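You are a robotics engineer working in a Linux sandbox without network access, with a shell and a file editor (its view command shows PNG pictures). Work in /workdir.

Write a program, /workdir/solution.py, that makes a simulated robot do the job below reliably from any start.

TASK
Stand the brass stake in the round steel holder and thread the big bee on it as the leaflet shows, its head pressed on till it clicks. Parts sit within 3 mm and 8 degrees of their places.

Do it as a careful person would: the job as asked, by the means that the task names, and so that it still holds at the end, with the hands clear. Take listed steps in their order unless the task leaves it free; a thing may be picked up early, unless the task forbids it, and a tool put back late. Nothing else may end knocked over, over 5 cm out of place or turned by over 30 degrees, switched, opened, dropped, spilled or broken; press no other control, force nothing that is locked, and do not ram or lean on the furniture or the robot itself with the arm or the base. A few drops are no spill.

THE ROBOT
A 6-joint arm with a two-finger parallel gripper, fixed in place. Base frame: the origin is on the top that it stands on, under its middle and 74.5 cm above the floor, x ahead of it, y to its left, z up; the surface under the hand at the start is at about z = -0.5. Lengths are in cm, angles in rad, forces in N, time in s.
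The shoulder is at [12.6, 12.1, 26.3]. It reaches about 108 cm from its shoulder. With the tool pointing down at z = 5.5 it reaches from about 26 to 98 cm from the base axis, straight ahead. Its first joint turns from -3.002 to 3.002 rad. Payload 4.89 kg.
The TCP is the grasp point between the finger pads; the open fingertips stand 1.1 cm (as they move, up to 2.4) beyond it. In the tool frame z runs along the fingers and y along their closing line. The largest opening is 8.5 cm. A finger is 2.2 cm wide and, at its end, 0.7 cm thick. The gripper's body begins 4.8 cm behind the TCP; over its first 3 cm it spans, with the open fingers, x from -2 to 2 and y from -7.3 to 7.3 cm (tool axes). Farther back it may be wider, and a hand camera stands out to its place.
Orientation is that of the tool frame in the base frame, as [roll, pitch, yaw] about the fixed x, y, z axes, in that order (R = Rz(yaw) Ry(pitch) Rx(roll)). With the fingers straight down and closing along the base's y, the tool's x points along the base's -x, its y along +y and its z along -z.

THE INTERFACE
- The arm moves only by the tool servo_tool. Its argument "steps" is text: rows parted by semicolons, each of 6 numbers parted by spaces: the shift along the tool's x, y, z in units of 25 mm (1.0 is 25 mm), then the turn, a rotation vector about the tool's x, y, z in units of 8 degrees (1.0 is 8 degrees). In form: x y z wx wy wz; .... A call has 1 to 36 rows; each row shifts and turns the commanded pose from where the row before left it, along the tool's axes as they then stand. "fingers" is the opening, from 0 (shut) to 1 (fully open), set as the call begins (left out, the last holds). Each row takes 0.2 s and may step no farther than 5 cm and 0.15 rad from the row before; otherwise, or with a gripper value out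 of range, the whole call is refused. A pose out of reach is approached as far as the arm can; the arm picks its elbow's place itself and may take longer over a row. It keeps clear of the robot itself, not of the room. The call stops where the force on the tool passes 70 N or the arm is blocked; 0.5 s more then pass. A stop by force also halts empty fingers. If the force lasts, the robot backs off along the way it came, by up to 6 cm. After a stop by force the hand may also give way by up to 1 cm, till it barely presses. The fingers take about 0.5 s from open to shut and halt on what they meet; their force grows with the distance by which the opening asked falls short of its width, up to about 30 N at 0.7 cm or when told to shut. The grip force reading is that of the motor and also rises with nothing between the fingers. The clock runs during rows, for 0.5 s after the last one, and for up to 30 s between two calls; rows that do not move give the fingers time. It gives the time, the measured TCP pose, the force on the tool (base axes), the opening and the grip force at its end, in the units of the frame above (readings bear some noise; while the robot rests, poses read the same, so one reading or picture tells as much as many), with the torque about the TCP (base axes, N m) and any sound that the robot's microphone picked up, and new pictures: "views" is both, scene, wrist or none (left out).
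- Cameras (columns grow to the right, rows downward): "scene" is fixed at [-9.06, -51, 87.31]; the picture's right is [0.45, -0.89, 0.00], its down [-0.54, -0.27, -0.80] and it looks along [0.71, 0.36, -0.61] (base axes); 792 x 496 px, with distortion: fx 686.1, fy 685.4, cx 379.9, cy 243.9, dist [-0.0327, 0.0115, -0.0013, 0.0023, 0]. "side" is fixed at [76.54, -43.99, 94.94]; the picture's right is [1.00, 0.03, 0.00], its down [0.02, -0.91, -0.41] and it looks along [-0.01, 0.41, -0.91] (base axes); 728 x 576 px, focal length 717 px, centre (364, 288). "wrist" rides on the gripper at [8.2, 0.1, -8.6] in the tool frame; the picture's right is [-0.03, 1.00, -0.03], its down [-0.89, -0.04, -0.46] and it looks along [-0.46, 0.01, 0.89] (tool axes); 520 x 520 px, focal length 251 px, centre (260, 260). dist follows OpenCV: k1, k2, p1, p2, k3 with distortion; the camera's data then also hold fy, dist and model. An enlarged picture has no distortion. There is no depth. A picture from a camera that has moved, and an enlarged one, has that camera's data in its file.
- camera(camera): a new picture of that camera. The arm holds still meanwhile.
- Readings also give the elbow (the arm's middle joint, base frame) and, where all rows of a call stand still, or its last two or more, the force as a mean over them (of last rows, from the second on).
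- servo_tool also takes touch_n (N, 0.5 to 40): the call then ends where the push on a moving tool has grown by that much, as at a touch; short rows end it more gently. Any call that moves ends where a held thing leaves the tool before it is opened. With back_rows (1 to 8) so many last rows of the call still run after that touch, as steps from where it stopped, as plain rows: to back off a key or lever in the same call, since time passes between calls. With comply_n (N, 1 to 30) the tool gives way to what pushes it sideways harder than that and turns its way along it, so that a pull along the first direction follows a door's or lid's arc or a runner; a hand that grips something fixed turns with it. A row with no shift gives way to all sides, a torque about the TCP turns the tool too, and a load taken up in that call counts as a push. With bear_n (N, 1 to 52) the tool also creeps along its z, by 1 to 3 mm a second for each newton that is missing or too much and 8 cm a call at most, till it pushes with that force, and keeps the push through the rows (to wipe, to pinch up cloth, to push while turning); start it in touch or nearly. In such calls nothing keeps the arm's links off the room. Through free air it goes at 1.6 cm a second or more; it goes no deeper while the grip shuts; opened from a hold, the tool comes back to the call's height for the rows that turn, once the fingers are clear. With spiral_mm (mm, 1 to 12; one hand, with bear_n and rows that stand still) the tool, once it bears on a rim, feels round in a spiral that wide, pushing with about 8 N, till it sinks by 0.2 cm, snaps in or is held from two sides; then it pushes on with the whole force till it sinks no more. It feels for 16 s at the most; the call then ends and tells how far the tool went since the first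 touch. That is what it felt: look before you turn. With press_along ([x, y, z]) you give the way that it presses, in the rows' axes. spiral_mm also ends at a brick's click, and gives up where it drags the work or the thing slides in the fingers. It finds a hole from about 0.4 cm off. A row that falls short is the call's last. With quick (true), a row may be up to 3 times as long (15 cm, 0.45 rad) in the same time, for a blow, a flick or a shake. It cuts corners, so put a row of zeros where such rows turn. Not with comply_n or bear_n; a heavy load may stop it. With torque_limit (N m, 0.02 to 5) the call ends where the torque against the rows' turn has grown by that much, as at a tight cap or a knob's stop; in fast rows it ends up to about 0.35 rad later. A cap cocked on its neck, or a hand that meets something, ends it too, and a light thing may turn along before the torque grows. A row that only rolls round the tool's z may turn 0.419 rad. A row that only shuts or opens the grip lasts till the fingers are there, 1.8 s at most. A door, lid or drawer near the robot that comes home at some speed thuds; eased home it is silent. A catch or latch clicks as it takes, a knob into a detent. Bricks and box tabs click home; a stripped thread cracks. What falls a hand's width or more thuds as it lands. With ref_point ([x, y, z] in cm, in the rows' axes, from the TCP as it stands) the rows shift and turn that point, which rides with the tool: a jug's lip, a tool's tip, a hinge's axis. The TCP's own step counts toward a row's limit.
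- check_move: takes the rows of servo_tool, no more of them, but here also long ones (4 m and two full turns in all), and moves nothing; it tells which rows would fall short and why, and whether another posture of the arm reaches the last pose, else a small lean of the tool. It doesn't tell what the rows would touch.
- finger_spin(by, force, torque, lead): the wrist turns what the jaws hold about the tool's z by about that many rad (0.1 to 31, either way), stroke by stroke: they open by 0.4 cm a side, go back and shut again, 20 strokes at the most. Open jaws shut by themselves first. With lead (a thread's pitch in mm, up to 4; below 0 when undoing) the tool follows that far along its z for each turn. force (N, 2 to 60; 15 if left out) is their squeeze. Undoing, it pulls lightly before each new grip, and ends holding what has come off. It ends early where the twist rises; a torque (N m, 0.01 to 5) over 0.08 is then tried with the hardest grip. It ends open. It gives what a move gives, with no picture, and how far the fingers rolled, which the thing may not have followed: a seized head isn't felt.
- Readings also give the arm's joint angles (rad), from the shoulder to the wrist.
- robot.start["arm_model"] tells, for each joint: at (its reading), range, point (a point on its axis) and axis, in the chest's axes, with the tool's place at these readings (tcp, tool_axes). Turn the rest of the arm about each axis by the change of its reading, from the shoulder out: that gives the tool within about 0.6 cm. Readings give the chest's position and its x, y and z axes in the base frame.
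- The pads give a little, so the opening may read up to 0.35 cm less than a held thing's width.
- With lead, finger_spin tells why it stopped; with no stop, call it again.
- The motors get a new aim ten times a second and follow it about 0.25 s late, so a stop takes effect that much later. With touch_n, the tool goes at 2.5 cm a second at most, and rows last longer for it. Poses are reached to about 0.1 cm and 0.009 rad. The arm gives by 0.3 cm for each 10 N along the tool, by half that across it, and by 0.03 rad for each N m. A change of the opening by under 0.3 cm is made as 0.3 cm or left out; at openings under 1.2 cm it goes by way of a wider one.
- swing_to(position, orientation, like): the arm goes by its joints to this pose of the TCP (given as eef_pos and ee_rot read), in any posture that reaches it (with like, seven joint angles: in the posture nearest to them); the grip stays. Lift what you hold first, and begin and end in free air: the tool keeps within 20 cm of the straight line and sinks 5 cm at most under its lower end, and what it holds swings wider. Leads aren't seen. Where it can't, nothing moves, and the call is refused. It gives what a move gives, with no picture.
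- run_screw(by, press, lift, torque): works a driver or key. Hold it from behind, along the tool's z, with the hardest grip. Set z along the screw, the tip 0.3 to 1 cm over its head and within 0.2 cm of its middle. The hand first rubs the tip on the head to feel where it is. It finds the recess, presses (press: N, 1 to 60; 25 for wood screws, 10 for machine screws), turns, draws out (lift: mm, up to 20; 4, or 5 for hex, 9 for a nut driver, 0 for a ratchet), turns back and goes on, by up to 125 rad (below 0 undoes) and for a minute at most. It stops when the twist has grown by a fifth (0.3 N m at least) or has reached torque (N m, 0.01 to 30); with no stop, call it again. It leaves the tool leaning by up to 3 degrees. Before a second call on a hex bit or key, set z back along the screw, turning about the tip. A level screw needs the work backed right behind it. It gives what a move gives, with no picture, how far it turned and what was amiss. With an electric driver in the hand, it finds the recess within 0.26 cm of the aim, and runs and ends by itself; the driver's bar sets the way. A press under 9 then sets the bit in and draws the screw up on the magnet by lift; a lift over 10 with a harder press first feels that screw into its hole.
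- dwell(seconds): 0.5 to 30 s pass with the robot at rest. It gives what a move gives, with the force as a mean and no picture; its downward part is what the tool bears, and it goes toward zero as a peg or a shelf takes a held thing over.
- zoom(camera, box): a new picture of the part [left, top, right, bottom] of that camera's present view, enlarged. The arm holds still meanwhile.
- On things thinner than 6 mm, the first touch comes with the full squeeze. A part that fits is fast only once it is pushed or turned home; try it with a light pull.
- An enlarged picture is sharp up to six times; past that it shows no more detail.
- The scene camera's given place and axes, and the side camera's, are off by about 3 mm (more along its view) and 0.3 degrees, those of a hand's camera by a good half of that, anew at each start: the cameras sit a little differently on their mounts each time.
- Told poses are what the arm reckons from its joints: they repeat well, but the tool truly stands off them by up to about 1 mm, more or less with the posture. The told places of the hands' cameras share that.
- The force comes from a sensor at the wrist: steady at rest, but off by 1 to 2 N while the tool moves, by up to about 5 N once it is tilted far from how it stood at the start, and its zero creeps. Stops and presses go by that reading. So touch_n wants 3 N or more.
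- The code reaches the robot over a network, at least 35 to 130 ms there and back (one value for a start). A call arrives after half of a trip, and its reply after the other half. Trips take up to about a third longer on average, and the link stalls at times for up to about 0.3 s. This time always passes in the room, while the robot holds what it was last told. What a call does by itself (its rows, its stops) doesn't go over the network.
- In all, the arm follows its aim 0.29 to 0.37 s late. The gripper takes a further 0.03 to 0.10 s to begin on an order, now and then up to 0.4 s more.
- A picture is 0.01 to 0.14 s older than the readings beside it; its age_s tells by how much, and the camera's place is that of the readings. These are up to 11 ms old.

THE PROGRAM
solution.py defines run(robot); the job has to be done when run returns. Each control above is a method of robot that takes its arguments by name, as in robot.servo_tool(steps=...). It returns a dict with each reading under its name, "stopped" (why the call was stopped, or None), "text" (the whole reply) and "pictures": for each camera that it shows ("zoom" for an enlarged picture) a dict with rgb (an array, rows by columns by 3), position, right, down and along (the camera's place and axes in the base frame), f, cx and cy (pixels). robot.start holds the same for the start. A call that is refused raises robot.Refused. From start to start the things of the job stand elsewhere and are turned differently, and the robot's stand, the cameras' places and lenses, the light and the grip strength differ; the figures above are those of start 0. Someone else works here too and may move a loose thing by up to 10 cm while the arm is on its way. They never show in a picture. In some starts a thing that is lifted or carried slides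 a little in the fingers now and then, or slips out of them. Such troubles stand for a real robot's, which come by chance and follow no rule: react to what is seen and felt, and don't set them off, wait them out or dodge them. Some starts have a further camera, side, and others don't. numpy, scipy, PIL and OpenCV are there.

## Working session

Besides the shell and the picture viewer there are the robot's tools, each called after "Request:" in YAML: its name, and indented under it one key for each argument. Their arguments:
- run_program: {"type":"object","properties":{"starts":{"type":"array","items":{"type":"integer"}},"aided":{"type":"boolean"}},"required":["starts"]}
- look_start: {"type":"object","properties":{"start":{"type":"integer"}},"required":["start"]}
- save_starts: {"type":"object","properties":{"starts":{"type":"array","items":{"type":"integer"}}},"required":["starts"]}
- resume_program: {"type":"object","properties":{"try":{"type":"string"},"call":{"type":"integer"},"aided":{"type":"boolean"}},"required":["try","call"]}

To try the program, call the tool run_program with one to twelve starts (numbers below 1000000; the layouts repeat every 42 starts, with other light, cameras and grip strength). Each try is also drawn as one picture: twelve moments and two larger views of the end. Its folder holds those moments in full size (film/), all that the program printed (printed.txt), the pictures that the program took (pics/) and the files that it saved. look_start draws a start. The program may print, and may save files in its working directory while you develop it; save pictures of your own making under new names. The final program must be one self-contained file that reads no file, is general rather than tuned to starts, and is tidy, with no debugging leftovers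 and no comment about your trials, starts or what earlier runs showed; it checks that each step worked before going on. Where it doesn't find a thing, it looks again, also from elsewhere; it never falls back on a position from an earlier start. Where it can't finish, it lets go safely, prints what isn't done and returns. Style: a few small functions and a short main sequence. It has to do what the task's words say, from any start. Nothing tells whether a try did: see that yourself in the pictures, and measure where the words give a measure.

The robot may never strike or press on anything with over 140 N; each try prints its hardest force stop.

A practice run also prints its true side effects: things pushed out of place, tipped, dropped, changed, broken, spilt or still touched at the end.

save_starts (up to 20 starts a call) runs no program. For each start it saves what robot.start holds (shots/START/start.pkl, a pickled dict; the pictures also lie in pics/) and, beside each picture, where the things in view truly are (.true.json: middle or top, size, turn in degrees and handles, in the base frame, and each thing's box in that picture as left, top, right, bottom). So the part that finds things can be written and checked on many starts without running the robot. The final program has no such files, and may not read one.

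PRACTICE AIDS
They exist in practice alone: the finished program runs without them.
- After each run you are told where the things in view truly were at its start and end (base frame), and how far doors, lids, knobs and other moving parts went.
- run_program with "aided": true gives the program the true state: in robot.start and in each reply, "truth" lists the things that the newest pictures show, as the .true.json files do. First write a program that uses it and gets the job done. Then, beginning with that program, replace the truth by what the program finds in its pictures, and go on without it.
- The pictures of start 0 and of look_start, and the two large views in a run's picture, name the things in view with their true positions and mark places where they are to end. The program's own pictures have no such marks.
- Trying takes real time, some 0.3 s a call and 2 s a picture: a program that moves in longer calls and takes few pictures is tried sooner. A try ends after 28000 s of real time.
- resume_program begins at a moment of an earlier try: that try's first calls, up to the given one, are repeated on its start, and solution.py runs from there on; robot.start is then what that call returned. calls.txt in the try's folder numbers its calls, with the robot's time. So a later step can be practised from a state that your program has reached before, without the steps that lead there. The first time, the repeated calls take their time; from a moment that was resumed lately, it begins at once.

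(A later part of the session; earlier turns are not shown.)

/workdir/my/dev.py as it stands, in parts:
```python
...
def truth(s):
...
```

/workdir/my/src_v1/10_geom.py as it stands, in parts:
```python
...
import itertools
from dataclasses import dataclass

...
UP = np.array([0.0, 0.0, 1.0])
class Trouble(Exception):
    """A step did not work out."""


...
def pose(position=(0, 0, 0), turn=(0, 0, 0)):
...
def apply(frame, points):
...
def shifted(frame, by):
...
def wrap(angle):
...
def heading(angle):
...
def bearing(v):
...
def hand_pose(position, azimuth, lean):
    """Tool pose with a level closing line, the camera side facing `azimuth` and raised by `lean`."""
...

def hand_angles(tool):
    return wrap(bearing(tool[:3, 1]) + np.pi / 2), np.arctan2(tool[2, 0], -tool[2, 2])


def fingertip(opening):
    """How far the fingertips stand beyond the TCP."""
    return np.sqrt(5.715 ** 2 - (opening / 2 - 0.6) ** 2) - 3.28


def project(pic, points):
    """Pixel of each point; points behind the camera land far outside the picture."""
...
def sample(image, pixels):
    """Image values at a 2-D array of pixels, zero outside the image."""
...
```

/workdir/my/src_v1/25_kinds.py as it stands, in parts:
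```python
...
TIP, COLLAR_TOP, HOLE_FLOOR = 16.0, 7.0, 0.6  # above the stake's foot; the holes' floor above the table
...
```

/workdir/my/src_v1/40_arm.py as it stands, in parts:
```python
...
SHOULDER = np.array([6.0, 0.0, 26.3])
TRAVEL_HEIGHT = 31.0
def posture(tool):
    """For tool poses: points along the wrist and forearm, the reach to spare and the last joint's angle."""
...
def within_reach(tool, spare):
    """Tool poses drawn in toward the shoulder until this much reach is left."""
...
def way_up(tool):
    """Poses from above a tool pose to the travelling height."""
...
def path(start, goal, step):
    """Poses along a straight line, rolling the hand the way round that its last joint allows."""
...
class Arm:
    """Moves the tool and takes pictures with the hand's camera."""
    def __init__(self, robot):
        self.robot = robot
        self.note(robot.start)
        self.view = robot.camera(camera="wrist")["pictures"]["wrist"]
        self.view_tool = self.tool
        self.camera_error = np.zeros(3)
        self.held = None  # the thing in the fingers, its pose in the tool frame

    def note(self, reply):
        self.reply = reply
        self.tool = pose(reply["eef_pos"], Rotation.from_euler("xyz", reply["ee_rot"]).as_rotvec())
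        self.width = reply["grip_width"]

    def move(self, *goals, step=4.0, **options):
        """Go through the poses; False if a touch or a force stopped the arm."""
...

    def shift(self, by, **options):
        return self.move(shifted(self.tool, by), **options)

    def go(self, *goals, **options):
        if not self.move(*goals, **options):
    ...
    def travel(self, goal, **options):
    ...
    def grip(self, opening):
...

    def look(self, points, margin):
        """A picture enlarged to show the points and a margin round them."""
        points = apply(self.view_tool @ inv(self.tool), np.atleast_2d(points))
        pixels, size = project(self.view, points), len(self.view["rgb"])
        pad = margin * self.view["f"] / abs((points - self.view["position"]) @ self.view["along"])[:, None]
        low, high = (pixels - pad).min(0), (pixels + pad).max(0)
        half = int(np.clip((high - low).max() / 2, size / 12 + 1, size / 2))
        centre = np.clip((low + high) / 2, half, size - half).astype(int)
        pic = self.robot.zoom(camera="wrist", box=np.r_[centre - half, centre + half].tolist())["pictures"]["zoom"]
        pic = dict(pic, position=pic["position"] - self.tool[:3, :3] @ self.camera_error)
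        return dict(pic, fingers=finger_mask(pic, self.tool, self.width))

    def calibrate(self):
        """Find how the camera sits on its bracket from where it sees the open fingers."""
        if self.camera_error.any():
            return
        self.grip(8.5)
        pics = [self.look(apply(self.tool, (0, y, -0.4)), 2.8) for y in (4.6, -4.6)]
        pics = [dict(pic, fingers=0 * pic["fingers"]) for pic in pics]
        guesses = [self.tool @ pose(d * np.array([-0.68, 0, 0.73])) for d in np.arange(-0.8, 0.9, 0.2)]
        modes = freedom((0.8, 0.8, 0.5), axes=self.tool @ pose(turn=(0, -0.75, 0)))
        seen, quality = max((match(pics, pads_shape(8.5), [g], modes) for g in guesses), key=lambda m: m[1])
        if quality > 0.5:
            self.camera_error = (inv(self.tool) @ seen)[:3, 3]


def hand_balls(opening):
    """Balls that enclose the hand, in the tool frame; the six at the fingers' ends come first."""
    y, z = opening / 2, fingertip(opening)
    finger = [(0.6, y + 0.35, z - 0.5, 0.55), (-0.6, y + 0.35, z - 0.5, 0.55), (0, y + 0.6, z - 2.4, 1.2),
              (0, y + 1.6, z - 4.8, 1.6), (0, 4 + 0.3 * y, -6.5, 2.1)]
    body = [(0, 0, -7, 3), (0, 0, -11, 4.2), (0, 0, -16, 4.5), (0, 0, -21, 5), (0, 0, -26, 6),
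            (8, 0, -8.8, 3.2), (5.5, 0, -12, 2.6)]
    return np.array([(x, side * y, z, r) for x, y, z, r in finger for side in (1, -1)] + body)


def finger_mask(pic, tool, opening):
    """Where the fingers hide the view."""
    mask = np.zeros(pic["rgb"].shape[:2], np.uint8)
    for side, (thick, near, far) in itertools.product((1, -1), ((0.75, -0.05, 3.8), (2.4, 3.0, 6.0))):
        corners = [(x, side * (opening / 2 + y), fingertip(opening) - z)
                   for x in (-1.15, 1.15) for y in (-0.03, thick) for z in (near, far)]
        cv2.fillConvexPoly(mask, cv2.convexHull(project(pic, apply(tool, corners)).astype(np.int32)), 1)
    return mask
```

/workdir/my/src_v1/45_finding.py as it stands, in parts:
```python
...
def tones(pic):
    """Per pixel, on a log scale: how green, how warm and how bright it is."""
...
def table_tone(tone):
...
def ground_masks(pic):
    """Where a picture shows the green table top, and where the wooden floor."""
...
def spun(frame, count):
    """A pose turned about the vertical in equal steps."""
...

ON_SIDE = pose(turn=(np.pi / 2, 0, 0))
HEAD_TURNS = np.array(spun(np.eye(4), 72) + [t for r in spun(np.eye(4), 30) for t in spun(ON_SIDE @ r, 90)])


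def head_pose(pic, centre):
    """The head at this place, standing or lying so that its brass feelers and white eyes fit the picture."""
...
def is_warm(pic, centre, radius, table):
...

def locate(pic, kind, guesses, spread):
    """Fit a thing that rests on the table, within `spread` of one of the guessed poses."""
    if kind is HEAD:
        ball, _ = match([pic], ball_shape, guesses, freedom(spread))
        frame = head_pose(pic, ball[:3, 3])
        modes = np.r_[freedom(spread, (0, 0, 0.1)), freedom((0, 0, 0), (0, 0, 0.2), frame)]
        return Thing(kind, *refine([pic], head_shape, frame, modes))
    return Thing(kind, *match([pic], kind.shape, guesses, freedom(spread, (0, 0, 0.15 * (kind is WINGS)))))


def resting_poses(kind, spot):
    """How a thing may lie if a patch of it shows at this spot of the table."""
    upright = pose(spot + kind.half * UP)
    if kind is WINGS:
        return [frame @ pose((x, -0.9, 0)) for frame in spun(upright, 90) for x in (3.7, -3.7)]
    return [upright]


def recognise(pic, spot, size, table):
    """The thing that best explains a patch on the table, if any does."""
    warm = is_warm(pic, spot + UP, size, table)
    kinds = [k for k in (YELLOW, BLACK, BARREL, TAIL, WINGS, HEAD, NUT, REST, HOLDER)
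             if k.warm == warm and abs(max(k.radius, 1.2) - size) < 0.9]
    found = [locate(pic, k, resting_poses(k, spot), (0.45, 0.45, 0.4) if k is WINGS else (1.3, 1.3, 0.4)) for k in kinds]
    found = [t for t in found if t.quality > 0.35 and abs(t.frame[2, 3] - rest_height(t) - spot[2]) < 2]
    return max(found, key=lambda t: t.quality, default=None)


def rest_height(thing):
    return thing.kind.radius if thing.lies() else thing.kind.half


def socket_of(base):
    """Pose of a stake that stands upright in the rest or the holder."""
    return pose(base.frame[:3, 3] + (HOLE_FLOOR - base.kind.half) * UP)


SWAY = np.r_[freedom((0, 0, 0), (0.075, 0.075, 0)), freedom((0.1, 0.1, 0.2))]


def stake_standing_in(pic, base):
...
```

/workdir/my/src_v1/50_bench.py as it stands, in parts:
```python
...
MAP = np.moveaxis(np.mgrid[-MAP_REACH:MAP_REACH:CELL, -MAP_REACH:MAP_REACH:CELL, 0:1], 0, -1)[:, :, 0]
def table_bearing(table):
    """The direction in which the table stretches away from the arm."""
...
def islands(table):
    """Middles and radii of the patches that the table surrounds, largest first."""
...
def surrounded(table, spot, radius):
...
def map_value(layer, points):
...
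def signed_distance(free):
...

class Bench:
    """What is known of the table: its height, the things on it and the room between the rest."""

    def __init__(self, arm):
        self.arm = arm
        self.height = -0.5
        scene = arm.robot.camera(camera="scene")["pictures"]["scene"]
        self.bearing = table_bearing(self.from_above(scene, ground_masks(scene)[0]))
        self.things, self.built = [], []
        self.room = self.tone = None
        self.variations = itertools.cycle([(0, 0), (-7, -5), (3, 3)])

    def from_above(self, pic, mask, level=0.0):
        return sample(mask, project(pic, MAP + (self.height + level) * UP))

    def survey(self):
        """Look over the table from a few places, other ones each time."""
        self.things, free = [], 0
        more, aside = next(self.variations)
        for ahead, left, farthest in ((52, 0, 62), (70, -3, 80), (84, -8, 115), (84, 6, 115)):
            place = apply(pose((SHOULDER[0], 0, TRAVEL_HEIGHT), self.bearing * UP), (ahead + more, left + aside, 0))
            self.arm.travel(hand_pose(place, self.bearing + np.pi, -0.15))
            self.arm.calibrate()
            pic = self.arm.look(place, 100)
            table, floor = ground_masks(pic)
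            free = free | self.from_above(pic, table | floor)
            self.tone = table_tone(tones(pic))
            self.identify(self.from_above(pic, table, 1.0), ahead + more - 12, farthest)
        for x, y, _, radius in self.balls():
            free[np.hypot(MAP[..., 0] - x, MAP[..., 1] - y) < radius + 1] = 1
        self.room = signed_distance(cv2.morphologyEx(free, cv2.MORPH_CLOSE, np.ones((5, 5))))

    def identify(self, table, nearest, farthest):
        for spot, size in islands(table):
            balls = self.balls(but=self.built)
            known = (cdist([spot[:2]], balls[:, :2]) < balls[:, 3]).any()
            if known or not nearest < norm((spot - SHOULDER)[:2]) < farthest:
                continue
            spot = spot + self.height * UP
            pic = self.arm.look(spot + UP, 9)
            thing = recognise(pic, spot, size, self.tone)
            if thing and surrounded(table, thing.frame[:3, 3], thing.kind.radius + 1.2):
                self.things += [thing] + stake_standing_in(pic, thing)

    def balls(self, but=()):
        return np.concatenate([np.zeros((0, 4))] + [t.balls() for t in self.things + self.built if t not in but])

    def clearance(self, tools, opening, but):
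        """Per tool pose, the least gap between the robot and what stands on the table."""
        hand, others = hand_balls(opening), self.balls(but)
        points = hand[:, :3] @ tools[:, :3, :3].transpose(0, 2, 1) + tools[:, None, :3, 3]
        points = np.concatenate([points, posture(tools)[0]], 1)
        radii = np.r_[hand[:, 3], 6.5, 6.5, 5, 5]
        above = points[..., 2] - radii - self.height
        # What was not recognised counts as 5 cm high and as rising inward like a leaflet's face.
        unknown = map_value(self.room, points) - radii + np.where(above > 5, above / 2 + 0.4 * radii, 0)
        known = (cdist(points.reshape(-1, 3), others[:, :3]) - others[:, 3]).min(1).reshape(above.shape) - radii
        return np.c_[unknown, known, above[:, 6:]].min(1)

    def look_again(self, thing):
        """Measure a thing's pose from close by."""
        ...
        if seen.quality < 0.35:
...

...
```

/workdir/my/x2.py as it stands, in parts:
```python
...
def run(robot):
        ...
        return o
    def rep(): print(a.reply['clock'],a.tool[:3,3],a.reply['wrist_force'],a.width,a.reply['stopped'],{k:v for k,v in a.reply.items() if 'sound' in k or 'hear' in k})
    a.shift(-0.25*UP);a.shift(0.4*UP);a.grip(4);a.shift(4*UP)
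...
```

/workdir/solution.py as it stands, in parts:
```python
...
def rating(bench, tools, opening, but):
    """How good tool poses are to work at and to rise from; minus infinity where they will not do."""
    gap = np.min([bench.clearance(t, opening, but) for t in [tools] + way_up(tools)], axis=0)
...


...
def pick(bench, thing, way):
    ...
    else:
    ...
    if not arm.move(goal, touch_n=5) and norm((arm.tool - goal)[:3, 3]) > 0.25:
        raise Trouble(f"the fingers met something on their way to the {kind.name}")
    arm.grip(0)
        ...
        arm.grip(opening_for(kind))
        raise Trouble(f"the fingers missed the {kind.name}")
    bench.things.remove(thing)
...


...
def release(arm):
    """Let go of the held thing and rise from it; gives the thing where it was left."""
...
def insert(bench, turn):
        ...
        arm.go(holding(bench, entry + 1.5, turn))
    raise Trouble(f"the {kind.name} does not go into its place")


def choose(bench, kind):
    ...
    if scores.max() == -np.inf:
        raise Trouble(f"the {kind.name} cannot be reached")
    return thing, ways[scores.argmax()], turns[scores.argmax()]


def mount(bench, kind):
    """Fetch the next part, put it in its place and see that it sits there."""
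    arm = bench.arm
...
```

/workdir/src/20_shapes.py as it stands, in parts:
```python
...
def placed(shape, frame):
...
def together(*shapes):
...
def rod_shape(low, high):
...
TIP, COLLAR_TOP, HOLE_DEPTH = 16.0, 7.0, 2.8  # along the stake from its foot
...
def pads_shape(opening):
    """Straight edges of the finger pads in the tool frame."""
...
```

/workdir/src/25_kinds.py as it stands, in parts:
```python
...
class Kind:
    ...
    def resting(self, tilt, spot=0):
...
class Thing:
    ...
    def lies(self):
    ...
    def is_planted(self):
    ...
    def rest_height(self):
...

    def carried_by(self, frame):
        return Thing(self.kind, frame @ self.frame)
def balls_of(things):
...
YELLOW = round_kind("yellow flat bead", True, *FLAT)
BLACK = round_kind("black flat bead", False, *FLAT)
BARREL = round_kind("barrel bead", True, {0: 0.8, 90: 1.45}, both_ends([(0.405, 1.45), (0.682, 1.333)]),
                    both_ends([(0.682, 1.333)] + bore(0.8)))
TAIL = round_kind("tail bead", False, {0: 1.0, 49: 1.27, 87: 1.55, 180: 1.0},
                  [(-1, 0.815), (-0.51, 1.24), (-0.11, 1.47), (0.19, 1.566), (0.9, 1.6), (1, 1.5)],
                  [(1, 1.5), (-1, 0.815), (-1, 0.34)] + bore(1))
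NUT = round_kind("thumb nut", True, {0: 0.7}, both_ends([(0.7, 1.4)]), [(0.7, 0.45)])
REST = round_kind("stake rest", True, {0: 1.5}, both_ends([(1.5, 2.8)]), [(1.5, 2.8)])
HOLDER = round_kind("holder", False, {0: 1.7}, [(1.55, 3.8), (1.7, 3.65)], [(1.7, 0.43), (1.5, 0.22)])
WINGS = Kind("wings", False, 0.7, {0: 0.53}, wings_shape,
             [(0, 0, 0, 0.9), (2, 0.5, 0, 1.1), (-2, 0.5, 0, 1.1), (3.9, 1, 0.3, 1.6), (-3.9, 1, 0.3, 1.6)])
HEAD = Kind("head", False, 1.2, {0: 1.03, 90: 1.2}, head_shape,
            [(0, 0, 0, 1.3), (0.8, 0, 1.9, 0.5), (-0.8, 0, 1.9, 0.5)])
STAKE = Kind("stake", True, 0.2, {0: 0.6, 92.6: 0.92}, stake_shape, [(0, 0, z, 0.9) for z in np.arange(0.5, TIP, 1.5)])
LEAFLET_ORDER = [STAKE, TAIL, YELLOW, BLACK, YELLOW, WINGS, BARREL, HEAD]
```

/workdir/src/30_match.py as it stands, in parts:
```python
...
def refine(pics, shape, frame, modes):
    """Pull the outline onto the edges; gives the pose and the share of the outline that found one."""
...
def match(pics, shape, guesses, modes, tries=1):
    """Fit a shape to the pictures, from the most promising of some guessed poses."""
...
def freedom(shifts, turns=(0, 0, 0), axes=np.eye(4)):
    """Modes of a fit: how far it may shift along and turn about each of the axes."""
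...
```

View /workdir/my/a.png

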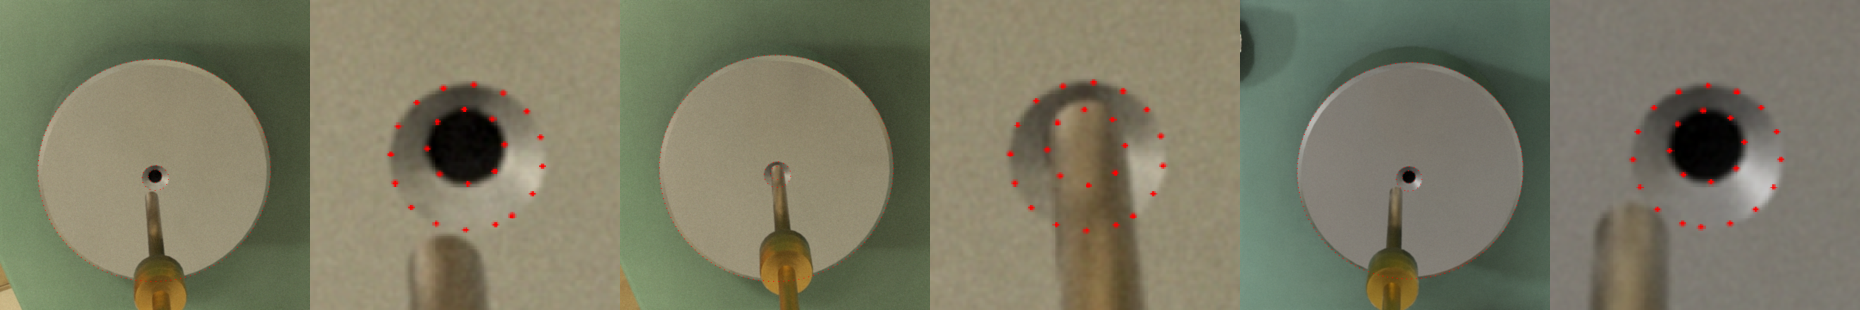

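```bash
cd /workdir && python - <<'EOF'
p='/workdir/src/40_arm.py';s=open(p).read()
s=s.replace('''        self.robot = robot
        self.note(robot.start)
''','''        self.robot = robot
        self.clicked = False
        self.note(robot.start)
''')
s=s.replace('''        self.held = None  # the thing in the fingers, its pose in the tool frame
''','''        self.held = None  # the thing in the fingers, with its pose in the tool frame
        self.taken_from = None
''')
s=s.replace('''        self.width = reply["grip_width"]
''','''        self.width = reply["grip_width"]
        self.clicked |= any(sound in str(reply.get("heard")) for sound in ("snap", "click"))
''')
s=s.replace('''    def shift(self, by, **options):
        return self.move(shifted(self.tool, by), **options)

''','')
s=s.replace('''    def look(self, points, margin):''','''    def release(self):
        thing, self.held = self.held.carried_by(self.tool), None
        self.grip(self.width + 1.5)
        return thing

    def holding(self, place):
        """The tool pose that has the held thing at this place."""
        return place @ inv(self.held.frame)

    def look(self, points, margin):''')
s=s.replace('''        seen, quality = max((match(pics, pads_shape(8.5), [g], modes) for g in guesses), key=lambda m: m[1])
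''','''        seen, quality = match(pics, pads_shape(8.5), guesses, modes, tries=len(guesses))
''')
open(p,'w').write(s)

p='/workdir/src/45_finding.py';s=open(p).read()
s=s.replace('''ON_SIDE = pose(turn=(np.pi / 2, 0, 0))
HEAD_TURNS = np.array(spun(np.eye(4), 72) + [t for r in spun(np.eye(4), 30) for t in spun(ON_SIDE @ r, 90)])
''','''YAWS = np.array(spun(np.eye(4), 90))
HEAD_TURNS = np.concatenate([YAWS] + [YAWS @ pose(turn=(np.pi / 2, 0, 0)) @ roll for roll in YAWS[::3]])
''')
i=s.index('def locate(')
s=s[:i]+'''def locate(pic, kind, guesses, spread):
    """Fit a thing that rests on the table, within `spread` of one of the guessed poses."""
    if kind is HEAD:
        ball, _ = match([pic], ball_shape, guesses[:1], freedom(spread))
        frame = head_pose(pic, ball[:3, 3])
        modes = np.r_[freedom(spread, (0, 0, 0.1)), freedom((0, 0, 0), (0, 0, 0.2), frame)]
        return Thing(kind, *refine([pic], head_shape, frame, modes))
    swivel = 0.15 if kind is WINGS or Thing(kind, guesses[0]).lies() else 0
    return Thing(kind, *match([pic], kind.shape, guesses, freedom(spread, (0, 0, swivel))))


def resting_poses(kind, tilt, spot):
    """How a thing may lie if a patch of it shows at this spot of the table."""
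    frame = kind.resting(tilt, spot)
    if kind is WINGS:
        return [turn @ pose((x, -0.9, 0)) for turn in spun(frame, 90) for x in (3.7, -3.7)]
    if kind is STAKE:
        return [shifted(turn, turn[:3, 2] * [-6.4, -6.4, 0]) for turn in spun(frame, 180)]
    return spun(frame, 24 if tilt % 180 else 1)


def recognise(pic, spot, size, table, sought):
    """The thing that best explains a patch on the table, if any does. A sought one may have tumbled."""
    warm = is_warm(pic, spot + UP, size, table)
    options = [(kind, 0) for kind in (YELLOW, BLACK, BARREL, TAIL, WINGS, HEAD, NUT, REST, HOLDER)]
    options += [(sought, tilt) for tilt in sought.rests if tilt] if sought else []
    found = [locate(pic, kind, resting_poses(kind, tilt, spot), (0.45, 0.45, 0.4) if kind.radius < 1 else (1.3, 1.3, 0.4))
             for kind, tilt in options
             if kind.warm == warm and -0.9 < max(kind.radius, 1.2) - size < (1.3 if tilt else 0.9)]
    found = [t for t in found if t.quality > 0.35 and abs(t.frame[2, 3] - t.rest_height() - spot[2]) < 2]
    return max(found, key=lambda t: t.quality, default=None)


def socket_of(base):
    """Pose of a stake that stands upright in the rest or the holder."""
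    return pose(base.frame[:3, 3] + (STAKE.rests[0] - base.rest_height()) * UP)


SWAY = np.r_[freedom((0, 0, 0), (0.075, 0.075, 0)), freedom((0.1, 0.1, 0.2))]


def stake_standing_in(pic, base):
    stake = Thing(STAKE, *match([pic], stake_top_shape, [socket_of(base)], SWAY))
    return [stake] if stake.quality > 0.35 else []


'''
open(p,'w').write(s)

p='/workdir/src/50_bench.py';s=open(p).read()
i=s.index('class Bench:')
s=s[:i]+'''class Bench:
    """What is known of the table: its height, the things on it and the room between them."""

    def __init__(self, arm):
        self.arm = arm
        self.height = -0.5
        scene = arm.robot.camera(camera="scene")["pictures"]["scene"]
        self.bearing = table_bearing(self.from_above(scene, ground_masks(scene)[0]))
        self.things = []
        self.stake = None  # once it stands in the holder
        self.parts = []  # on the stake, with their poses in its frame
        self.room = self.bare = self.tone = None
        self.variations = itertools.cycle([(0, 0), (-7, -5), (3, 3)])

    def bee(self):
        return [self.stake] + [part.carried_by(self.stake.frame) for part in self.parts] if self.stake else []

    def from_above(self, pic, mask, level=0.0):
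        return sample(mask, project(pic, MAP + (self.height + level) * UP))

    def survey(self, sought=None):
        """Look over the table from a few places, other ones each time."""
        self.things, bare, free = [], 0, 0
        more, aside = next(self.variations)
        for ahead, left, farthest in ((52, 0, 62), (70, -3, 80), (84, -8, 115), (84, 6, 115)):
            place = apply(pose((SHOULDER[0], 0, TRAVEL_HEIGHT), self.bearing * UP), (ahead + more, left + aside, 0))
            self.arm.travel(hand_pose(place, self.bearing + np.pi, -0.15), fingers=1.0)
            self.arm.calibrate()
            pic = self.arm.look(place, 100)
            table, floor = ground_masks(pic)
            bare, free = bare | self.from_above(pic, table), free | self.from_above(pic, table | floor)
            self.tone = table_tone(tones(pic))
            self.identify(self.from_above(pic, table, 1.0), ahead + more - 12, farthest, sought)
        self.bare, self.room = self.distances(bare), self.distances(free)

    def distances(self, area):
        """A map of the distance to the border of an area, in which known things count as part of it."""
        for x, y, _, radius in balls_of(self.things + self.bee()):
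            area[np.hypot(MAP[..., 0] - x, MAP[..., 1] - y) < radius + 1] = 1
        return signed_distance(cv2.morphologyEx(area, cv2.MORPH_CLOSE, np.ones((5, 5))))

    def identify(self, table, nearest, farthest, sought):
        for spot, size in islands(table):
            balls = balls_of(self.things)
            known = (cdist([spot[:2]], balls[:, :2]) < balls[:, 3]).any()
            if known or not nearest < norm((spot - SHOULDER)[:2]) < farthest:
                continue
            spot = spot + self.height * UP
            pic = self.arm.look(spot + UP, 9)
            thing = recognise(pic, spot, size, self.tone, sought)
            if thing and surrounded(table, thing.frame[:3, 3], thing.kind.radius + 1.2):
                self.things.append(thing)
                if thing.kind in (REST, HOLDER) and not self.stake:
                    self.things += stake_standing_in(pic, thing)
                elif thing.kind is HOLDER and 1 < norm((thing.frame - self.stake.frame)[:2, 3]) < 12:
                    self.stake.frame[:2, 3] = thing.frame[:2, 3]

    def find(self, kind):
        for _ in range(3):
            if not any(t.kind is kind for t in self.things):
                self.survey(kind)
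        found = [t for t in self.things if t.kind is kind]
        if not found:
            raise Missing(f"the {kind.name} is not to be found")
        return max(found, key=lambda t: t.quality)

    def free_places(self, thing):
        """Poses in which a thing could rest as it does, at roomy spots within easy reach."""
        spots, balls = MAP[::6, ::6].reshape(-1, 3), balls_of(self.things + self.bee())
        gaps = np.c_[map_value(self.bare, spots), cdist(spots[:, :2], balls[:, :2]) - balls[:, 3]].min(1)
        merit = np.minimum(gaps, 7) - 0.2 * np.maximum(abs(norm((spots - SHOULDER)[:, :2], axis=1) - 70) - 12, 0)
        places = []
        for _ in range(4):
            spot = spots[merit.argmax()]
            if gaps[merit.argmax()] > 3:
                places += spun(shifted(thing.frame, spot - grip_point(thing) * [1, 1, 0]), 12)
            merit[norm(spots - spot, axis=1) < 8] = -np.inf
        return [place for place in places if self.gap(balls_of([Thing(thing.kind, place)]), balls) > 0.3]

    def gap(self, balls, others):
        """The least gap between a set of balls and what stands on the table."""
        points, radii = balls[..., :3], balls[..., 3]
        above = points[..., 2] - radii - self.height
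        # What was not recognised counts as 5 cm high and as rising inward like a leaflet's face.
        unknown = map_value(self.room, points) + np.where(above > 5, above / 2 + 0.4 * radii, 0)
        known = (cdist(points.reshape(-1, 3), others[:, :3]) - others[:, 3]).min(1, initial=99)
        return (np.minimum(unknown, known.reshape(above.shape)) - radii).min(-1)

    def clearance(self, tools, opening, others):
        """Per tool pose, the least gap between the robot and the table with what stands on it."""
        balls = robot_balls(tools, opening)
        return np.minimum(self.gap(balls, others), (balls[:, 6:, 2] - balls[:, 6:, 3]).min(1) - self.height)

    def stereo(self, start, back, aside, points):
        """Two pictures of some points, taken past the fingers on either side of a tool pose."""
        pics, shares = [], np.array([1, 0.75, 0.5, 0.25])
        for side in (aside, -aside):
            away = np.maximum(start[:3, :3] @ (-back, side, -1.5), (-99, -99, 1))
            views = within_reach(np.array([shifted(start, share * away) for share in shares]), 0.4)
            room = self.clearance(views, self.arm.width, balls_of(self.things))
            self.arm.go(views[np.argmax(np.minimum(room, 0.5) + 0.1 * shares)])
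            pics.append(self.arm.look(points, 2.6))
        return pics

    def look_again(self, thing):
        """Measure a thing's pose from close by."""
        balls = balls_of([thing])
        frame = shifted(thing.frame, (self.height + thing.rest_height() - thing.frame[2, 3]) * UP)
        pic = self.arm.look(balls[:, :3], balls[:, 3].max() + 1.3)
        seen = locate(pic, thing.kind, [frame], (1, 1, 0.1 * (thing.kind is HOLDER)))
        if seen.quality < 0.35:
            raise Trouble(f"the {thing.kind.name} is no longer where it was seen")
        thing.frame = seen.frame


'''
open(p,'w').write(s)

p='/workdir/src/40_arm.py';s=open(p).read()
i=s.index('def hand_balls');j=s.index('def finger_mask')
s=s[:i]+'''def robot_balls(tools, opening):
    """Per tool pose, balls that enclose the hand and forearm; the six at the fingers' ends come first."""
    y, z = opening / 2, fingertip(opening)
    finger = [(0.6, y + 0.35, z - 0.5, 0.55), (-0.6, y + 0.35, z - 0.5, 0.55), (0, y + 0.6, z - 2.4, 1.2),
              (0, y + 1.6, z - 4.8, 1.6), (0, 4 + 0.3 * y, -6.5, 2.1)]
    body = [(0, 0, -7, 3), (0, 0, -11, 4.2), (0, 0, -16, 4.5), (0, 0, -21, 5), (0, 0, -26, 6),
            (8, 0, -8.8, 3.2), (5.5, 0, -12, 2.6)]
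    hand = np.array([(x, side * y, z, r) for x, y, z, r in finger for side in (1, -1)] + body)
    points = hand[:, :3] @ tools[:, :3, :3].transpose(0, 2, 1) + tools[:, None, :3, 3]
    radii = np.r_[hand[:, 3], 6.5, 6.5, 5, 5]
    return np.dstack([np.concatenate([points, posture(tools)[0]], 1), np.tile(radii, (len(tools), 1))])


'''+s[j:]
open(p,'w').write(s)

p='/workdir/src/10_geom.py';s=open(p).read()
s=s.replace('''    """A step did not work out."""
''','''    """A step did not work out and may be tried again."""


class Missing(Exception):
    """The job cannot go on."""
''').replace('Missing','Stuck')
i=s.index('def hand_angles');j=s.index('def fingertip')
ha=s[i:j];s=s[:i]+s[j:]
open(p,'w').write(s)
open('/workdir/my/dev.py','a').write(ha)
p='/workdir/src/50_bench.py';s=open(p).read().replace('Missing','Stuck').replace('grip_point(thing)','thing.grip_point()');open(p,'w').write(s)
p='/workdir/src/25_kinds.py';s=open(p).read()
s=s.replace('''    def carried_by(''','''    def grip_point(self):
        along = 0 if self.kind is not STAKE else COLLAR_TOP + 2 if self.lies() else TIP - 1.5
        return apply(self.frame, along * UP)

    def carried_by(''')
open(p,'w').write(s)
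EOF
cat > src/60_plan.py <<'EOF'
# ---------------------------------------------------------------- choosing grasps

LEANS = np.radians([-60, -50, -40, -30, -20, -10, 0, 10, 20, 25, 30, 35, 40, 45, 50, 55, 60])
TURNS = np.radians(np.arange(0, 360, 10))


def skew(thing, turn):
    """How far from square the fingers meet a thing when they come from this side."""
    return round(abs(wrap(2 * turn)) / 2, 3) if thing.lies() or thing.kind is WINGS else 0.0


def opening_for(kind, askew=False):
    return min(2 * kind.radius + (5 if askew else 1.5), 8.5)


def grasp_pose(thing, turn, lean):
    """Tool pose that takes a thing from a side, with the pads' lower corners just above its underside."""
    kind, frame, centre = thing.kind, thing.frame, thing.grip_point()
    if thing.is_planted():
        return shifted(frame, centre - frame[:3, 3]) @ hand_pose((0, 0, 0), turn, lean)
    sin, cos = np.sin(abs(lean) + 1e-6), np.cos(lean)
    spare = 0.4 if kind is HEAD and not thing.lies() else 0.13  # the head may creep up while it is pressed on
    height = thing.rest_height() + centre[2] - frame[2, 3] - spare
    ahead = min(height * (cos / sin - sin / cos) / 2, (1.1 - height * sin) / cos)
    if thing.lies() and kind is not STAKE and sin > 0.45:
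        ahead = max(ahead, 2.2 * cos - kind.rests[0] + 0.1)  # once it is upright, the pads must not reach below it
    across, depth = ahead * cos + height * sin - 1.1, height * cos - ahead * sin
    facing = bearing(frame[:3, 2 if thing.lies() else 0])
    return (hand_pose(centre, facing + turn, lean)
            @ pose((-np.sign(lean) * across, 0, depth - fingertip(2 * kind.radius))))


def rating(bench, tools, opening, at_stake=False):
    """How good tool poses are to work at and to rise from; minus infinity where they will not do."""
    _, spare, roll = posture(tools)
    lean = np.arccos(np.clip(-tools[:, 2, 2], -1, 1))
    score = 0.5 * np.minimum(spare - 2.5, 0) - lean ** 2 + 0.5 * np.minimum(tools[:, 2, 0], 0) - 0.05 * abs(roll)
    able = (spare > 0.4) & (abs(roll) < 2.93) & (lean < 1.2) & (abs(tools[:, 2, 1]) < 0.15)
    others = balls_of(bench.things + ([] if at_stake else bench.bee()))
    gap = np.min([bench.clearance(t, opening, others) for t in [tools[able]] + way_up(tools[able])], axis=0)
    score[able] += np.where(gap > 0, 3 * np.minimum(gap - 1, 0), -np.inf)
    return np.where(able, score, -np.inf)


def seat_level(bench, kind):
    """Where along the stake the next part belongs."""
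    if kind in (STAKE, HEAD):
        return TIP if kind is HEAD else 0.0
    return COLLAR_TOP + sum(2 * part.rest_height() for part in bench.parts) + kind.rests[0]


def seats(bench, kind):
    """The poses in the stake's frame that the next part may have; the head faces the way the wings do."""
    turns = [bearing(part.frame[:3, 0]) for part in bench.parts if part.kind is WINGS] if kind is HEAD else TURNS
    return np.array([pose(seat_level(bench, kind) * UP, turn * UP) for turn in turns])


def socket(bench):
    """The stake's frame, as it stands or is to stand in the holder."""
    return bench.stake.frame if bench.stake else socket_of(bench.find(HOLDER))


def plan(bench, thing):
    """The way to grasp a thing next, and where to set it down if it cannot go straight to its seat."""
    kind, ways = thing.kind, list(itertools.product(TURNS, LEANS))
    grips = inv(thing.frame) @ np.array([grasp_pose(thing, *way) for way in ways])
    skews = np.array([skew(thing, turn) for turn, _ in ways])

    def rated(places, askew=False, at_stake=False):
        return np.reshape([rating(bench, p @ grips, opening_for(kind, askew), at_stake) for p in places], (-1, len(ways)))

    here = np.where(skews > 0, rated([thing.frame], askew=True) - 4 * skews, rated([thing.frame]))
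    here[:, skews > (0.55 if kind is WINGS else 1.1)] = -np.inf
    if kind is STAKE or thing.tilt() < 15:
        there = rated(socket(bench) @ seats(bench, kind), at_stake=True)
        stops = [None] * len(there)
    else:
        stops = bench.free_places(Thing(kind, kind.resting(0 if thing.lies() else 87, bench.height * UP)))
        there = rated(stops)
    there[:, skews > 0] = -np.inf
    scores = here + there
    if scores.max(initial=-np.inf) < -5 and not thing.is_planted():
        handier = bench.free_places(thing)
        onward = (rated(handier) + there.max(0, initial=-np.inf)).max(1, keepdims=True)
        stops, scores = stops + handier, np.r_[scores, here + rated(handier) + onward - 1]
    if not np.isfinite(scores).any():
        raise Trouble(f"the {kind.name} cannot be reached")
    stop, way = np.unravel_index(scores.argmax(), scores.shape)
    return ways[way], stops[stop]


EOF
cat > src/70_steps.py <<'EOF'
# ---------------------------------------------------------------- checking by sight

def stack_shape(parts):
    """What shows of the stake and the topmost of its parts."""
    if not parts:
        return stake_top_shape
    top = parts[-1]
    shape = placed(hub_shape if top.kind is WINGS else top.kind.shape, top.frame)
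    if top.kind is HEAD:
        return shape
    return together(shape, rod_shape(top.frame[2, 3] + top.rest_height(), TIP - 0.3), tip_shape)


def sight_part(pics, stake, part):
    """How well a part shows on the stake; measures which way the wings point."""
    frame = stake.frame @ part.frame
    wobble = freedom((0.05, 0.05, 0.05), (0.1, 0.1, 0.3 * (part.kind is WINGS)), frame)[::-1]
    guesses = frame @ np.array(spun(np.eye(4), 12 if part.kind is WINGS else 1))
    seen, quality = match(pics, part.kind.shape, guesses, wobble)
    if part.kind is WINGS and quality > 0.35:
        part.frame = pose(part.frame[:3, 3], bearing((inv(stake.frame) @ seen)[:3, 0]) * UP)
    return quality


def sight_stake(bench, stake, parts=()):
    """Measure how the stake stands, and see that the topmost of its parts sits in its place."""
    shown = [part for part in parts if part.kind is WINGS or part is parts[-1]]
    points = apply(stake.frame, np.r_[[TIP * UP], balls_of(shown)[:, :3] if parts else [COLLAR_TOP * UP]])
    start = bench.arm.tool
    for back, aside in ((2, 5.5), (5, 8)):
        pics = bench.stereo(start, back, aside, points)
        frame, quality = match(pics, stack_shape(parts), [stake.frame], SWAY)
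        if quality > 0.35 and abs(frame[2, 3] - stake.rest_height() - bench.height) < 0.4:
            stake.frame = frame
            if all(sight_part(pics, stake, part) > 0.3 for part in shown):
                return
    raise Trouble(f"the {parts[-1].kind.name if parts else 'stake'} is not seen in its place")


def sight_held(arm):
    """Measure how the held thing sits in the fingers, where it may have slid; False if it isn't seen."""
    kind, pivot = arm.held.kind, arm.tool @ pose(1.5 * UP)
    thing = arm.held.carried_by(arm.tool)
    pics = [arm.look(balls[:, :3], 2.8) for balls in np.array_split(balls_of([thing]), 1 + (kind is STAKE))]
    shape = placed(kind.shape, inv(pivot) @ thing.frame)
    swivel = 0.25 * (kind in (WINGS, HEAD)) * thing.frame[:3, 2]
    swivel = [np.r_[np.cross(swivel, (pivot - thing.frame)[:3, 3]), swivel]]
    in_place = match(pics, shape, [pivot], np.r_[swivel, freedom((0.1, 0.1, 0), (0.02, 0.03, 0.02), pivot)[[1, 0, 2, 3, 4]]])
    slides = [pivot @ pose(z * UP, (0, turn, 0)) for z in np.arange(-0.6, 1, 0.3) for turn in np.arange(-0.3, 0.31, 0.1)]
    modes = freedom((0.7, 0.1, 0.3), (0.02, 0.06, 0.02), pivot)[[0, 4, 1, 2, 3, 5]]
    slid = match(pics, shape, slides, np.r_[modes, swivel], tries=4)
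    seen, quality = slid if slid[1] > in_place[1] + 0.12 else in_place
    if quality > 0.35:
        arm.held.frame = inv(arm.tool) @ seen @ inv(pivot) @ thing.frame
    return quality > 0.35


# ---------------------------------------------------------------- steps

def approach(bench, thing, way):
    """Go above a thing and measure it; False if it turns out to need another grasp."""
    planned = grasp_pose(thing, *way)
    bench.arm.travel(shifted(planned, 5 * UP), fingers=opening_for(thing.kind, skew(thing, way[0])) / 8.5)
    if thing.is_planted():
        sight_stake(bench, thing)
        bench.height = thing.frame[2, 3] - thing.rest_height()
    else:
        bench.look_again(thing)
    return norm((grasp_pose(thing, *way) - planned)[:3, :3]) < 0.2


def pick(arm, thing, way):
    """Take hold of a thing from above it, and lift it."""
    kind, goal, askew = thing.kind, grasp_pose(thing, *way), skew(thing, way[0])
    arm.go(shifted(goal, (5 if kind is STAKE else 3.5) * UP))
    if not arm.move(goal, touch_n=5) and norm((arm.tool - goal)[:3, 3]) > 0.25:
        raise Trouble(f"the fingers met something on their way to the {kind.name}")
    arm.grip(0)
    if not -0.25 < arm.width - 2 * kind.radius < (2 if askew else 0.3):
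        arm.grip(max(opening_for(kind, askew), arm.width + 0.5))
        raise Trouble(f"the fingers missed the {kind.name}")
    off_centre = apply(inv(arm.tool), thing.grip_point()) * [0, 1, 0]
    arm.held, arm.taken_from = thing.carried_by(pose(-off_centre) @ inv(arm.tool)), thing.frame
    arm.go(shifted(arm.tool, 3.5 * (thing.frame[:3, 2] if thing.is_planted() else UP)), step=1.0)


def put_down(arm, place):
    """Set the held thing down and rise from it; gives the thing as it was left."""
    arm.travel(shifted(arm.holding(place), 4 * UP))
    sight_held(arm)
    arm.go(shifted(arm.holding(place), 3 * UP))
    arm.move(arm.holding(place), touch_n=4)
    thing = arm.release()
    arm.go(*way_up(arm.tool)[:1], step=1.0)
    return Thing(thing.kind, place)


def fetch(bench, kind):
    """Get a part into the fingers so that it can be mounted, setting it down on the way if need be."""
    bench.find(HOLDER if kind is STAKE else kind)
    thing = bench.find(kind)
    bench.things.remove(thing)
    for _ in range(6):
        way, stop = plan(bench, thing)
        if approach(bench, thing, way):
            pick(bench.arm, thing, way)
            if stop is None:
                return
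            thing = put_down(bench.arm, stop)
    raise Trouble(f"no grasp suits the {kind.name}")


def press(arm, home, axis):
    """Push the head down the axis bit by bit, till it has clicked and bears, or the tool is home without that."""
    unloaded, arm.clicked = arm.reply["wrist_force"][2], False
    arm.move(home, touch_n=4)
    for _ in range(40):
        push, left = arm.reply["wrist_force"][2] - unloaded, (arm.tool - home)[:3, 3] @ axis
        if (push > 9 or left < -0.6) if arm.clicked else (push > 48 or left < 0.1):
            break
        arm.go(shifted(home, (left - 0.15) * axis))
    arm.go(shifted(arm.tool, 0.04 * max(push, 0) * axis))


def insert(bench, seat):
    """Bring the held part over its seat, lower it in and let it go."""
    arm, kind = bench.arm, bench.arm.held.kind
    entry = HOLE_DEPTH if kind is STAKE else TIP + kind.rests[0] - seat[2, 3]

    def above(height):
        return arm.holding(socket(bench) @ shifted(seat, height * UP))

    arm.travel(above(entry + 1.5))
    for attempt in range(5):
        if bench.stake:
            sight_stake(bench, bench.stake, bench.parts)
        else:
            bench.look_again(bench.find(HOLDER))
        if not sight_held(arm):
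            raise Trouble(f"the {kind.name} sits badly in the fingers")
        aside = 0.2 * heading(2.1 * attempt) * (attempt > 1)
        arm.go(above(entry + 1.5), shifted(above(entry + 0.4), aside))
        if kind is HEAD:
            press(arm, above(0), socket(bench)[:3, 2])
        else:  # no deeper than keeps the stake's tip off the palm
            arm.move(shifted(above(max(entry - 6, 0.12)), aside), touch_n=4)
        clear = above(entry + 2)
        if (above(entry) - arm.tool)[2, 3] > (0.6 if kind is HEAD else 1.2):
            arm.release()
            return arm.go(clear)
        arm.go(clear)
    raise Trouble(f"the {kind.name} does not go into its place")


def press_from_above(bench, head):
    """Press a head that is only partly on, with the fingertips on either side of its feelers."""
    arm = bench.arm
    sight_stake(bench, bench.stake, [head.carried_by(pose(0.5 * UP))])
    crown = bench.stake.frame @ head.frame @ pose(1.1 * UP)
    homes = crown @ [hand_pose((0, 0, 0), turn + off, lean) @ pose((0.9 * np.sign(lean), 0, -fingertip(1)))
                     for turn in (0, np.pi) for off in (0, -0.15, 0.15) for lean in LEANS]
    scores = rating(bench, homes, 1, at_stake=True)
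    if not np.isfinite(scores).any():
        raise Stuck("the head cannot be reached from above")
    home = homes[scores.argmax()]
    arm.travel(shifted(home, 2.5 * UP), fingers=1 / 8.5)
    press(arm, shifted(home, -0.4 * crown[:3, 2]), crown[:3, 2])
    arm.go(shifted(home, 2.5 * UP))
    if not arm.clicked:
        raise Stuck("the head does not click")


def mount(bench, kind):
    """Fetch the next part, put it in its place and see that it sits there."""
    arm = bench.arm
    fetch(bench, kind)
    options = seats(bench, kind)
    scores = rating(bench, arm.holding(socket(bench) @ options), opening_for(kind), at_stake=True)
    if not np.isfinite(scores).any():
        raise Trouble(f"the {kind.name} cannot be mounted as it is held")
    part = Thing(kind, options[scores.argmax()])
    insert(bench, part.frame)
    if kind is HEAD and not arm.clicked:
        press_from_above(bench, part)
    stake = bench.stake or Thing(STAKE, socket(bench))
    parts = [] if kind is STAKE else bench.parts + [part]
    sight_stake(bench, stake, parts)
    bench.stake, bench.parts = stake, parts


def clear_hands(arm):
    if arm.held:
        put_down(arm, arm.taken_from)
    arm.go(*way_up(arm.tool))


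def keep_trying(bench, kind):
    """Mount a part; after a mishap, put it back, look over the table again and start anew."""
    for attempt in range(7):
        try:
            if attempt:
                clear_hands(bench.arm)
                bench.survey(kind)
            return mount(bench, kind)
        except (Trouble, bench.arm.robot.Refused) as trouble:
            print(f"Setback: {trouble}.")
    raise Stuck(f"the {kind.name} could not be put in its place")


def run(robot):
    arm, to_do = Arm(robot), list(LEAFLET_ORDER)
    try:
        bench = Bench(arm)
        bench.survey()
        bench.height = np.median([t.frame[2, 3] - t.rest_height() for t in bench.things])
        while to_do:
            keep_trying(bench, to_do[0])
            del to_do[0]
    except (Stuck, Trouble, robot.Refused) as reason:
        print(f"Not done: {reason}. Not in place: {', '.join(kind.name for kind in to_do)}.")
    with suppress(Trouble, robot.Refused):
        clear_hands(arm)
EOF
sed -i 's/^from dataclasses import dataclass/from contextlib import suppress\nfrom dataclasses import dataclass/' src/10_geom.py
cd my && cat > plantest.py <<'EOF'
"""plantest.py: planner on true layouts (known things only)"""
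from dev import *
import dev,multiprocessing as mp
K={'round steel holder':HOLDER,'brass stake':STAKE,'tapered tail bead':TAIL,'flat bead':YELLOW,'pair of large wings':WINGS,'barrel bead':BARREL,'bee head':HEAD,'thumb nut':NUT}
def one(s):
    T=truth(s);b=Bench.__new__(Bench);b.things=[];b.stake=None;b.parts=[]
    h=[t for t in T if t['name']=='round steel holder'][0];b.height=h['centre'][2]-1.7
    for t in T:
        k=K.get(t['name'])
        if not k: continue
        F=pose(t['centre'],np.radians(t['yaw'])*UP)
        F=F@pose((0,-.85,-.1)) if k is WINGS else F@pose(turn=(np.radians(t['tilt']),0,0))@pose((0,0,-.62)) if k is HEAD else F
        th=Thing(k,F);F[2,3]=b.height+th.rest_height();b.things.append(th)
        if k is STAKE: b.things.append(Thing(REST,shifted(F,.9*UP)))
    sc=start(s)['pictures'];bare=0;free=0
    for c in ('scene','side'):
        if c in sc:
            tb,fl=ground_masks(sc[c]);bare=bare|b.from_above(sc[c],tb);free=free|b.from_above(sc[c],tb|fl)
    cl=lambda m:cv2.morphologyEx(m,cv2.MORPH_CLOSE,np.ones((21,21)))
    free[norm(MAP[...,:2]-[6,0],axis=-1)<norm(np.array(h['centre'][:2])-[6,0])-12]=1
    b.bare,b.room=b.distances(cl(bare)),b.distances(cl(free))
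    out=[];t0=time.time()
    for k in [STAKE,TAIL,YELLOW,YELLOW,YELLOW,WINGS,BARREL,HEAD]:
        c=[t for t in b.things if t.kind is k]
        if not c: out.append(k.name[:1]+'?');continue
        th=c[0];b.things.remove(th);txt=''
        try:
          for _ in range(5):
            way,stop=plan(b,th);g=inv(th.frame)@grasp_pose(th,*way)
            if stop is None:
                o=seats(b,k);r=rating(b,socket(b)@o@g,opening_for(k),True);P=socket(b)@o[r.argmax()]
            else: P=stop
            txt+='%d>%d%s '%(round(np.degrees(way[1])),round(np.degrees(hand_angles(P@g)[1])),'s%d'%round(np.degrees(skew(th,way[0]))) if skew(th,way[0]) else '')
            if stop is None: break
            th=Thing(k,stop)
        except Trouble as e: txt+='FAIL';o=seats(b,k);r=np.zeros(1)
        if k is STAKE: b.stake=Thing(STAKE,socket(b))
        elif len(o): b.parts.append(Thing(k,o[r.argmax()]))
        if txt.count('>')>1 or 'FAIL' in txt or (k is WINGS and abs(way[1])>.5): out.append(k.name[:1]+':'+txt)
    return '%d %.0fs '%(s,time.time()-t0)+'| '.join(out)
if __name__=='__main__':
    S=[int(a) for a in sys.argv[1:]] or sorted(int(os.path.basename(d)) for d in glob.glob('../shots/*'))
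    for l in mp.Pool(os.cpu_count()).imap(one,S): print(l)
EOF
nproc; OMP_NUM_THREADS=1 python plantest.py $(seq 0 41)
```

```text
2
0 5s h:10>10 -40>50 0>0 
1 4s h:50>-40 0>0 
2 5s h:0>0 50>-40 0>0 
3 4s h:-40>50 0>0 
4 3s h:-30>60 0>0 
5 4s h:FAIL
6 3s h:50>-40 0>0 
7 2s w:30>30 | h:-40>50 30>30 
8 3s h:-40>50 0>0 
9 4s h:-30>60 0>0 
10 5s h:-10>-10 50>-40 0>0 
11 5s h:0>0 50>-40 0>0 
12 5s w:40>40s20 0>0 
13 3s h:-40>50 0>0 
14 4s h:FAIL
15 3s h:-30>60 0>0 
16 5s h:10>10s60 50>-40 0>0 
17 5s h:0>0 50>-40 0>0 
18 4s h:-40>50 0>0 
19 5s h:10>10 -40>50 0>0 
20 5s h:0>0 50>-40 0>0 
21 2s h:-40>50 20>20 
22 3s h:50>-40 0>0 
23 5s h:0>0 50>-40 0>0 
24 4s h:-30>60 0>0 
25 3s h:-40>50 0>0 
26 4s h:50>-40 0>0 
27 4s h:0>0 50>-40 20>20 
28 4s h:-40>50 0>0 
29 3s h:50>-40 0>0 
30 5s b:FAIL| h:-40>50 0>0 
31 5s h:-10>-10s10 -40>50 0>0 
32 3s h:-30>60 0>0 
33 4s h:50>-40 0>0 
34 4s h:20>20 50>-40 10>10 
35 5s w:30>30s10 0>0 | h:-40>50 0>0 
36 5s h:0>0 50>-40 0>0 
37 4s h:-40>50 0>0 
38 5s h:0>0 50>-40 0>0 
39 4s h:-30>60 0>0 
40 4s h:-30>60 0>0 
41 2s h:-40>50 20>20 
```

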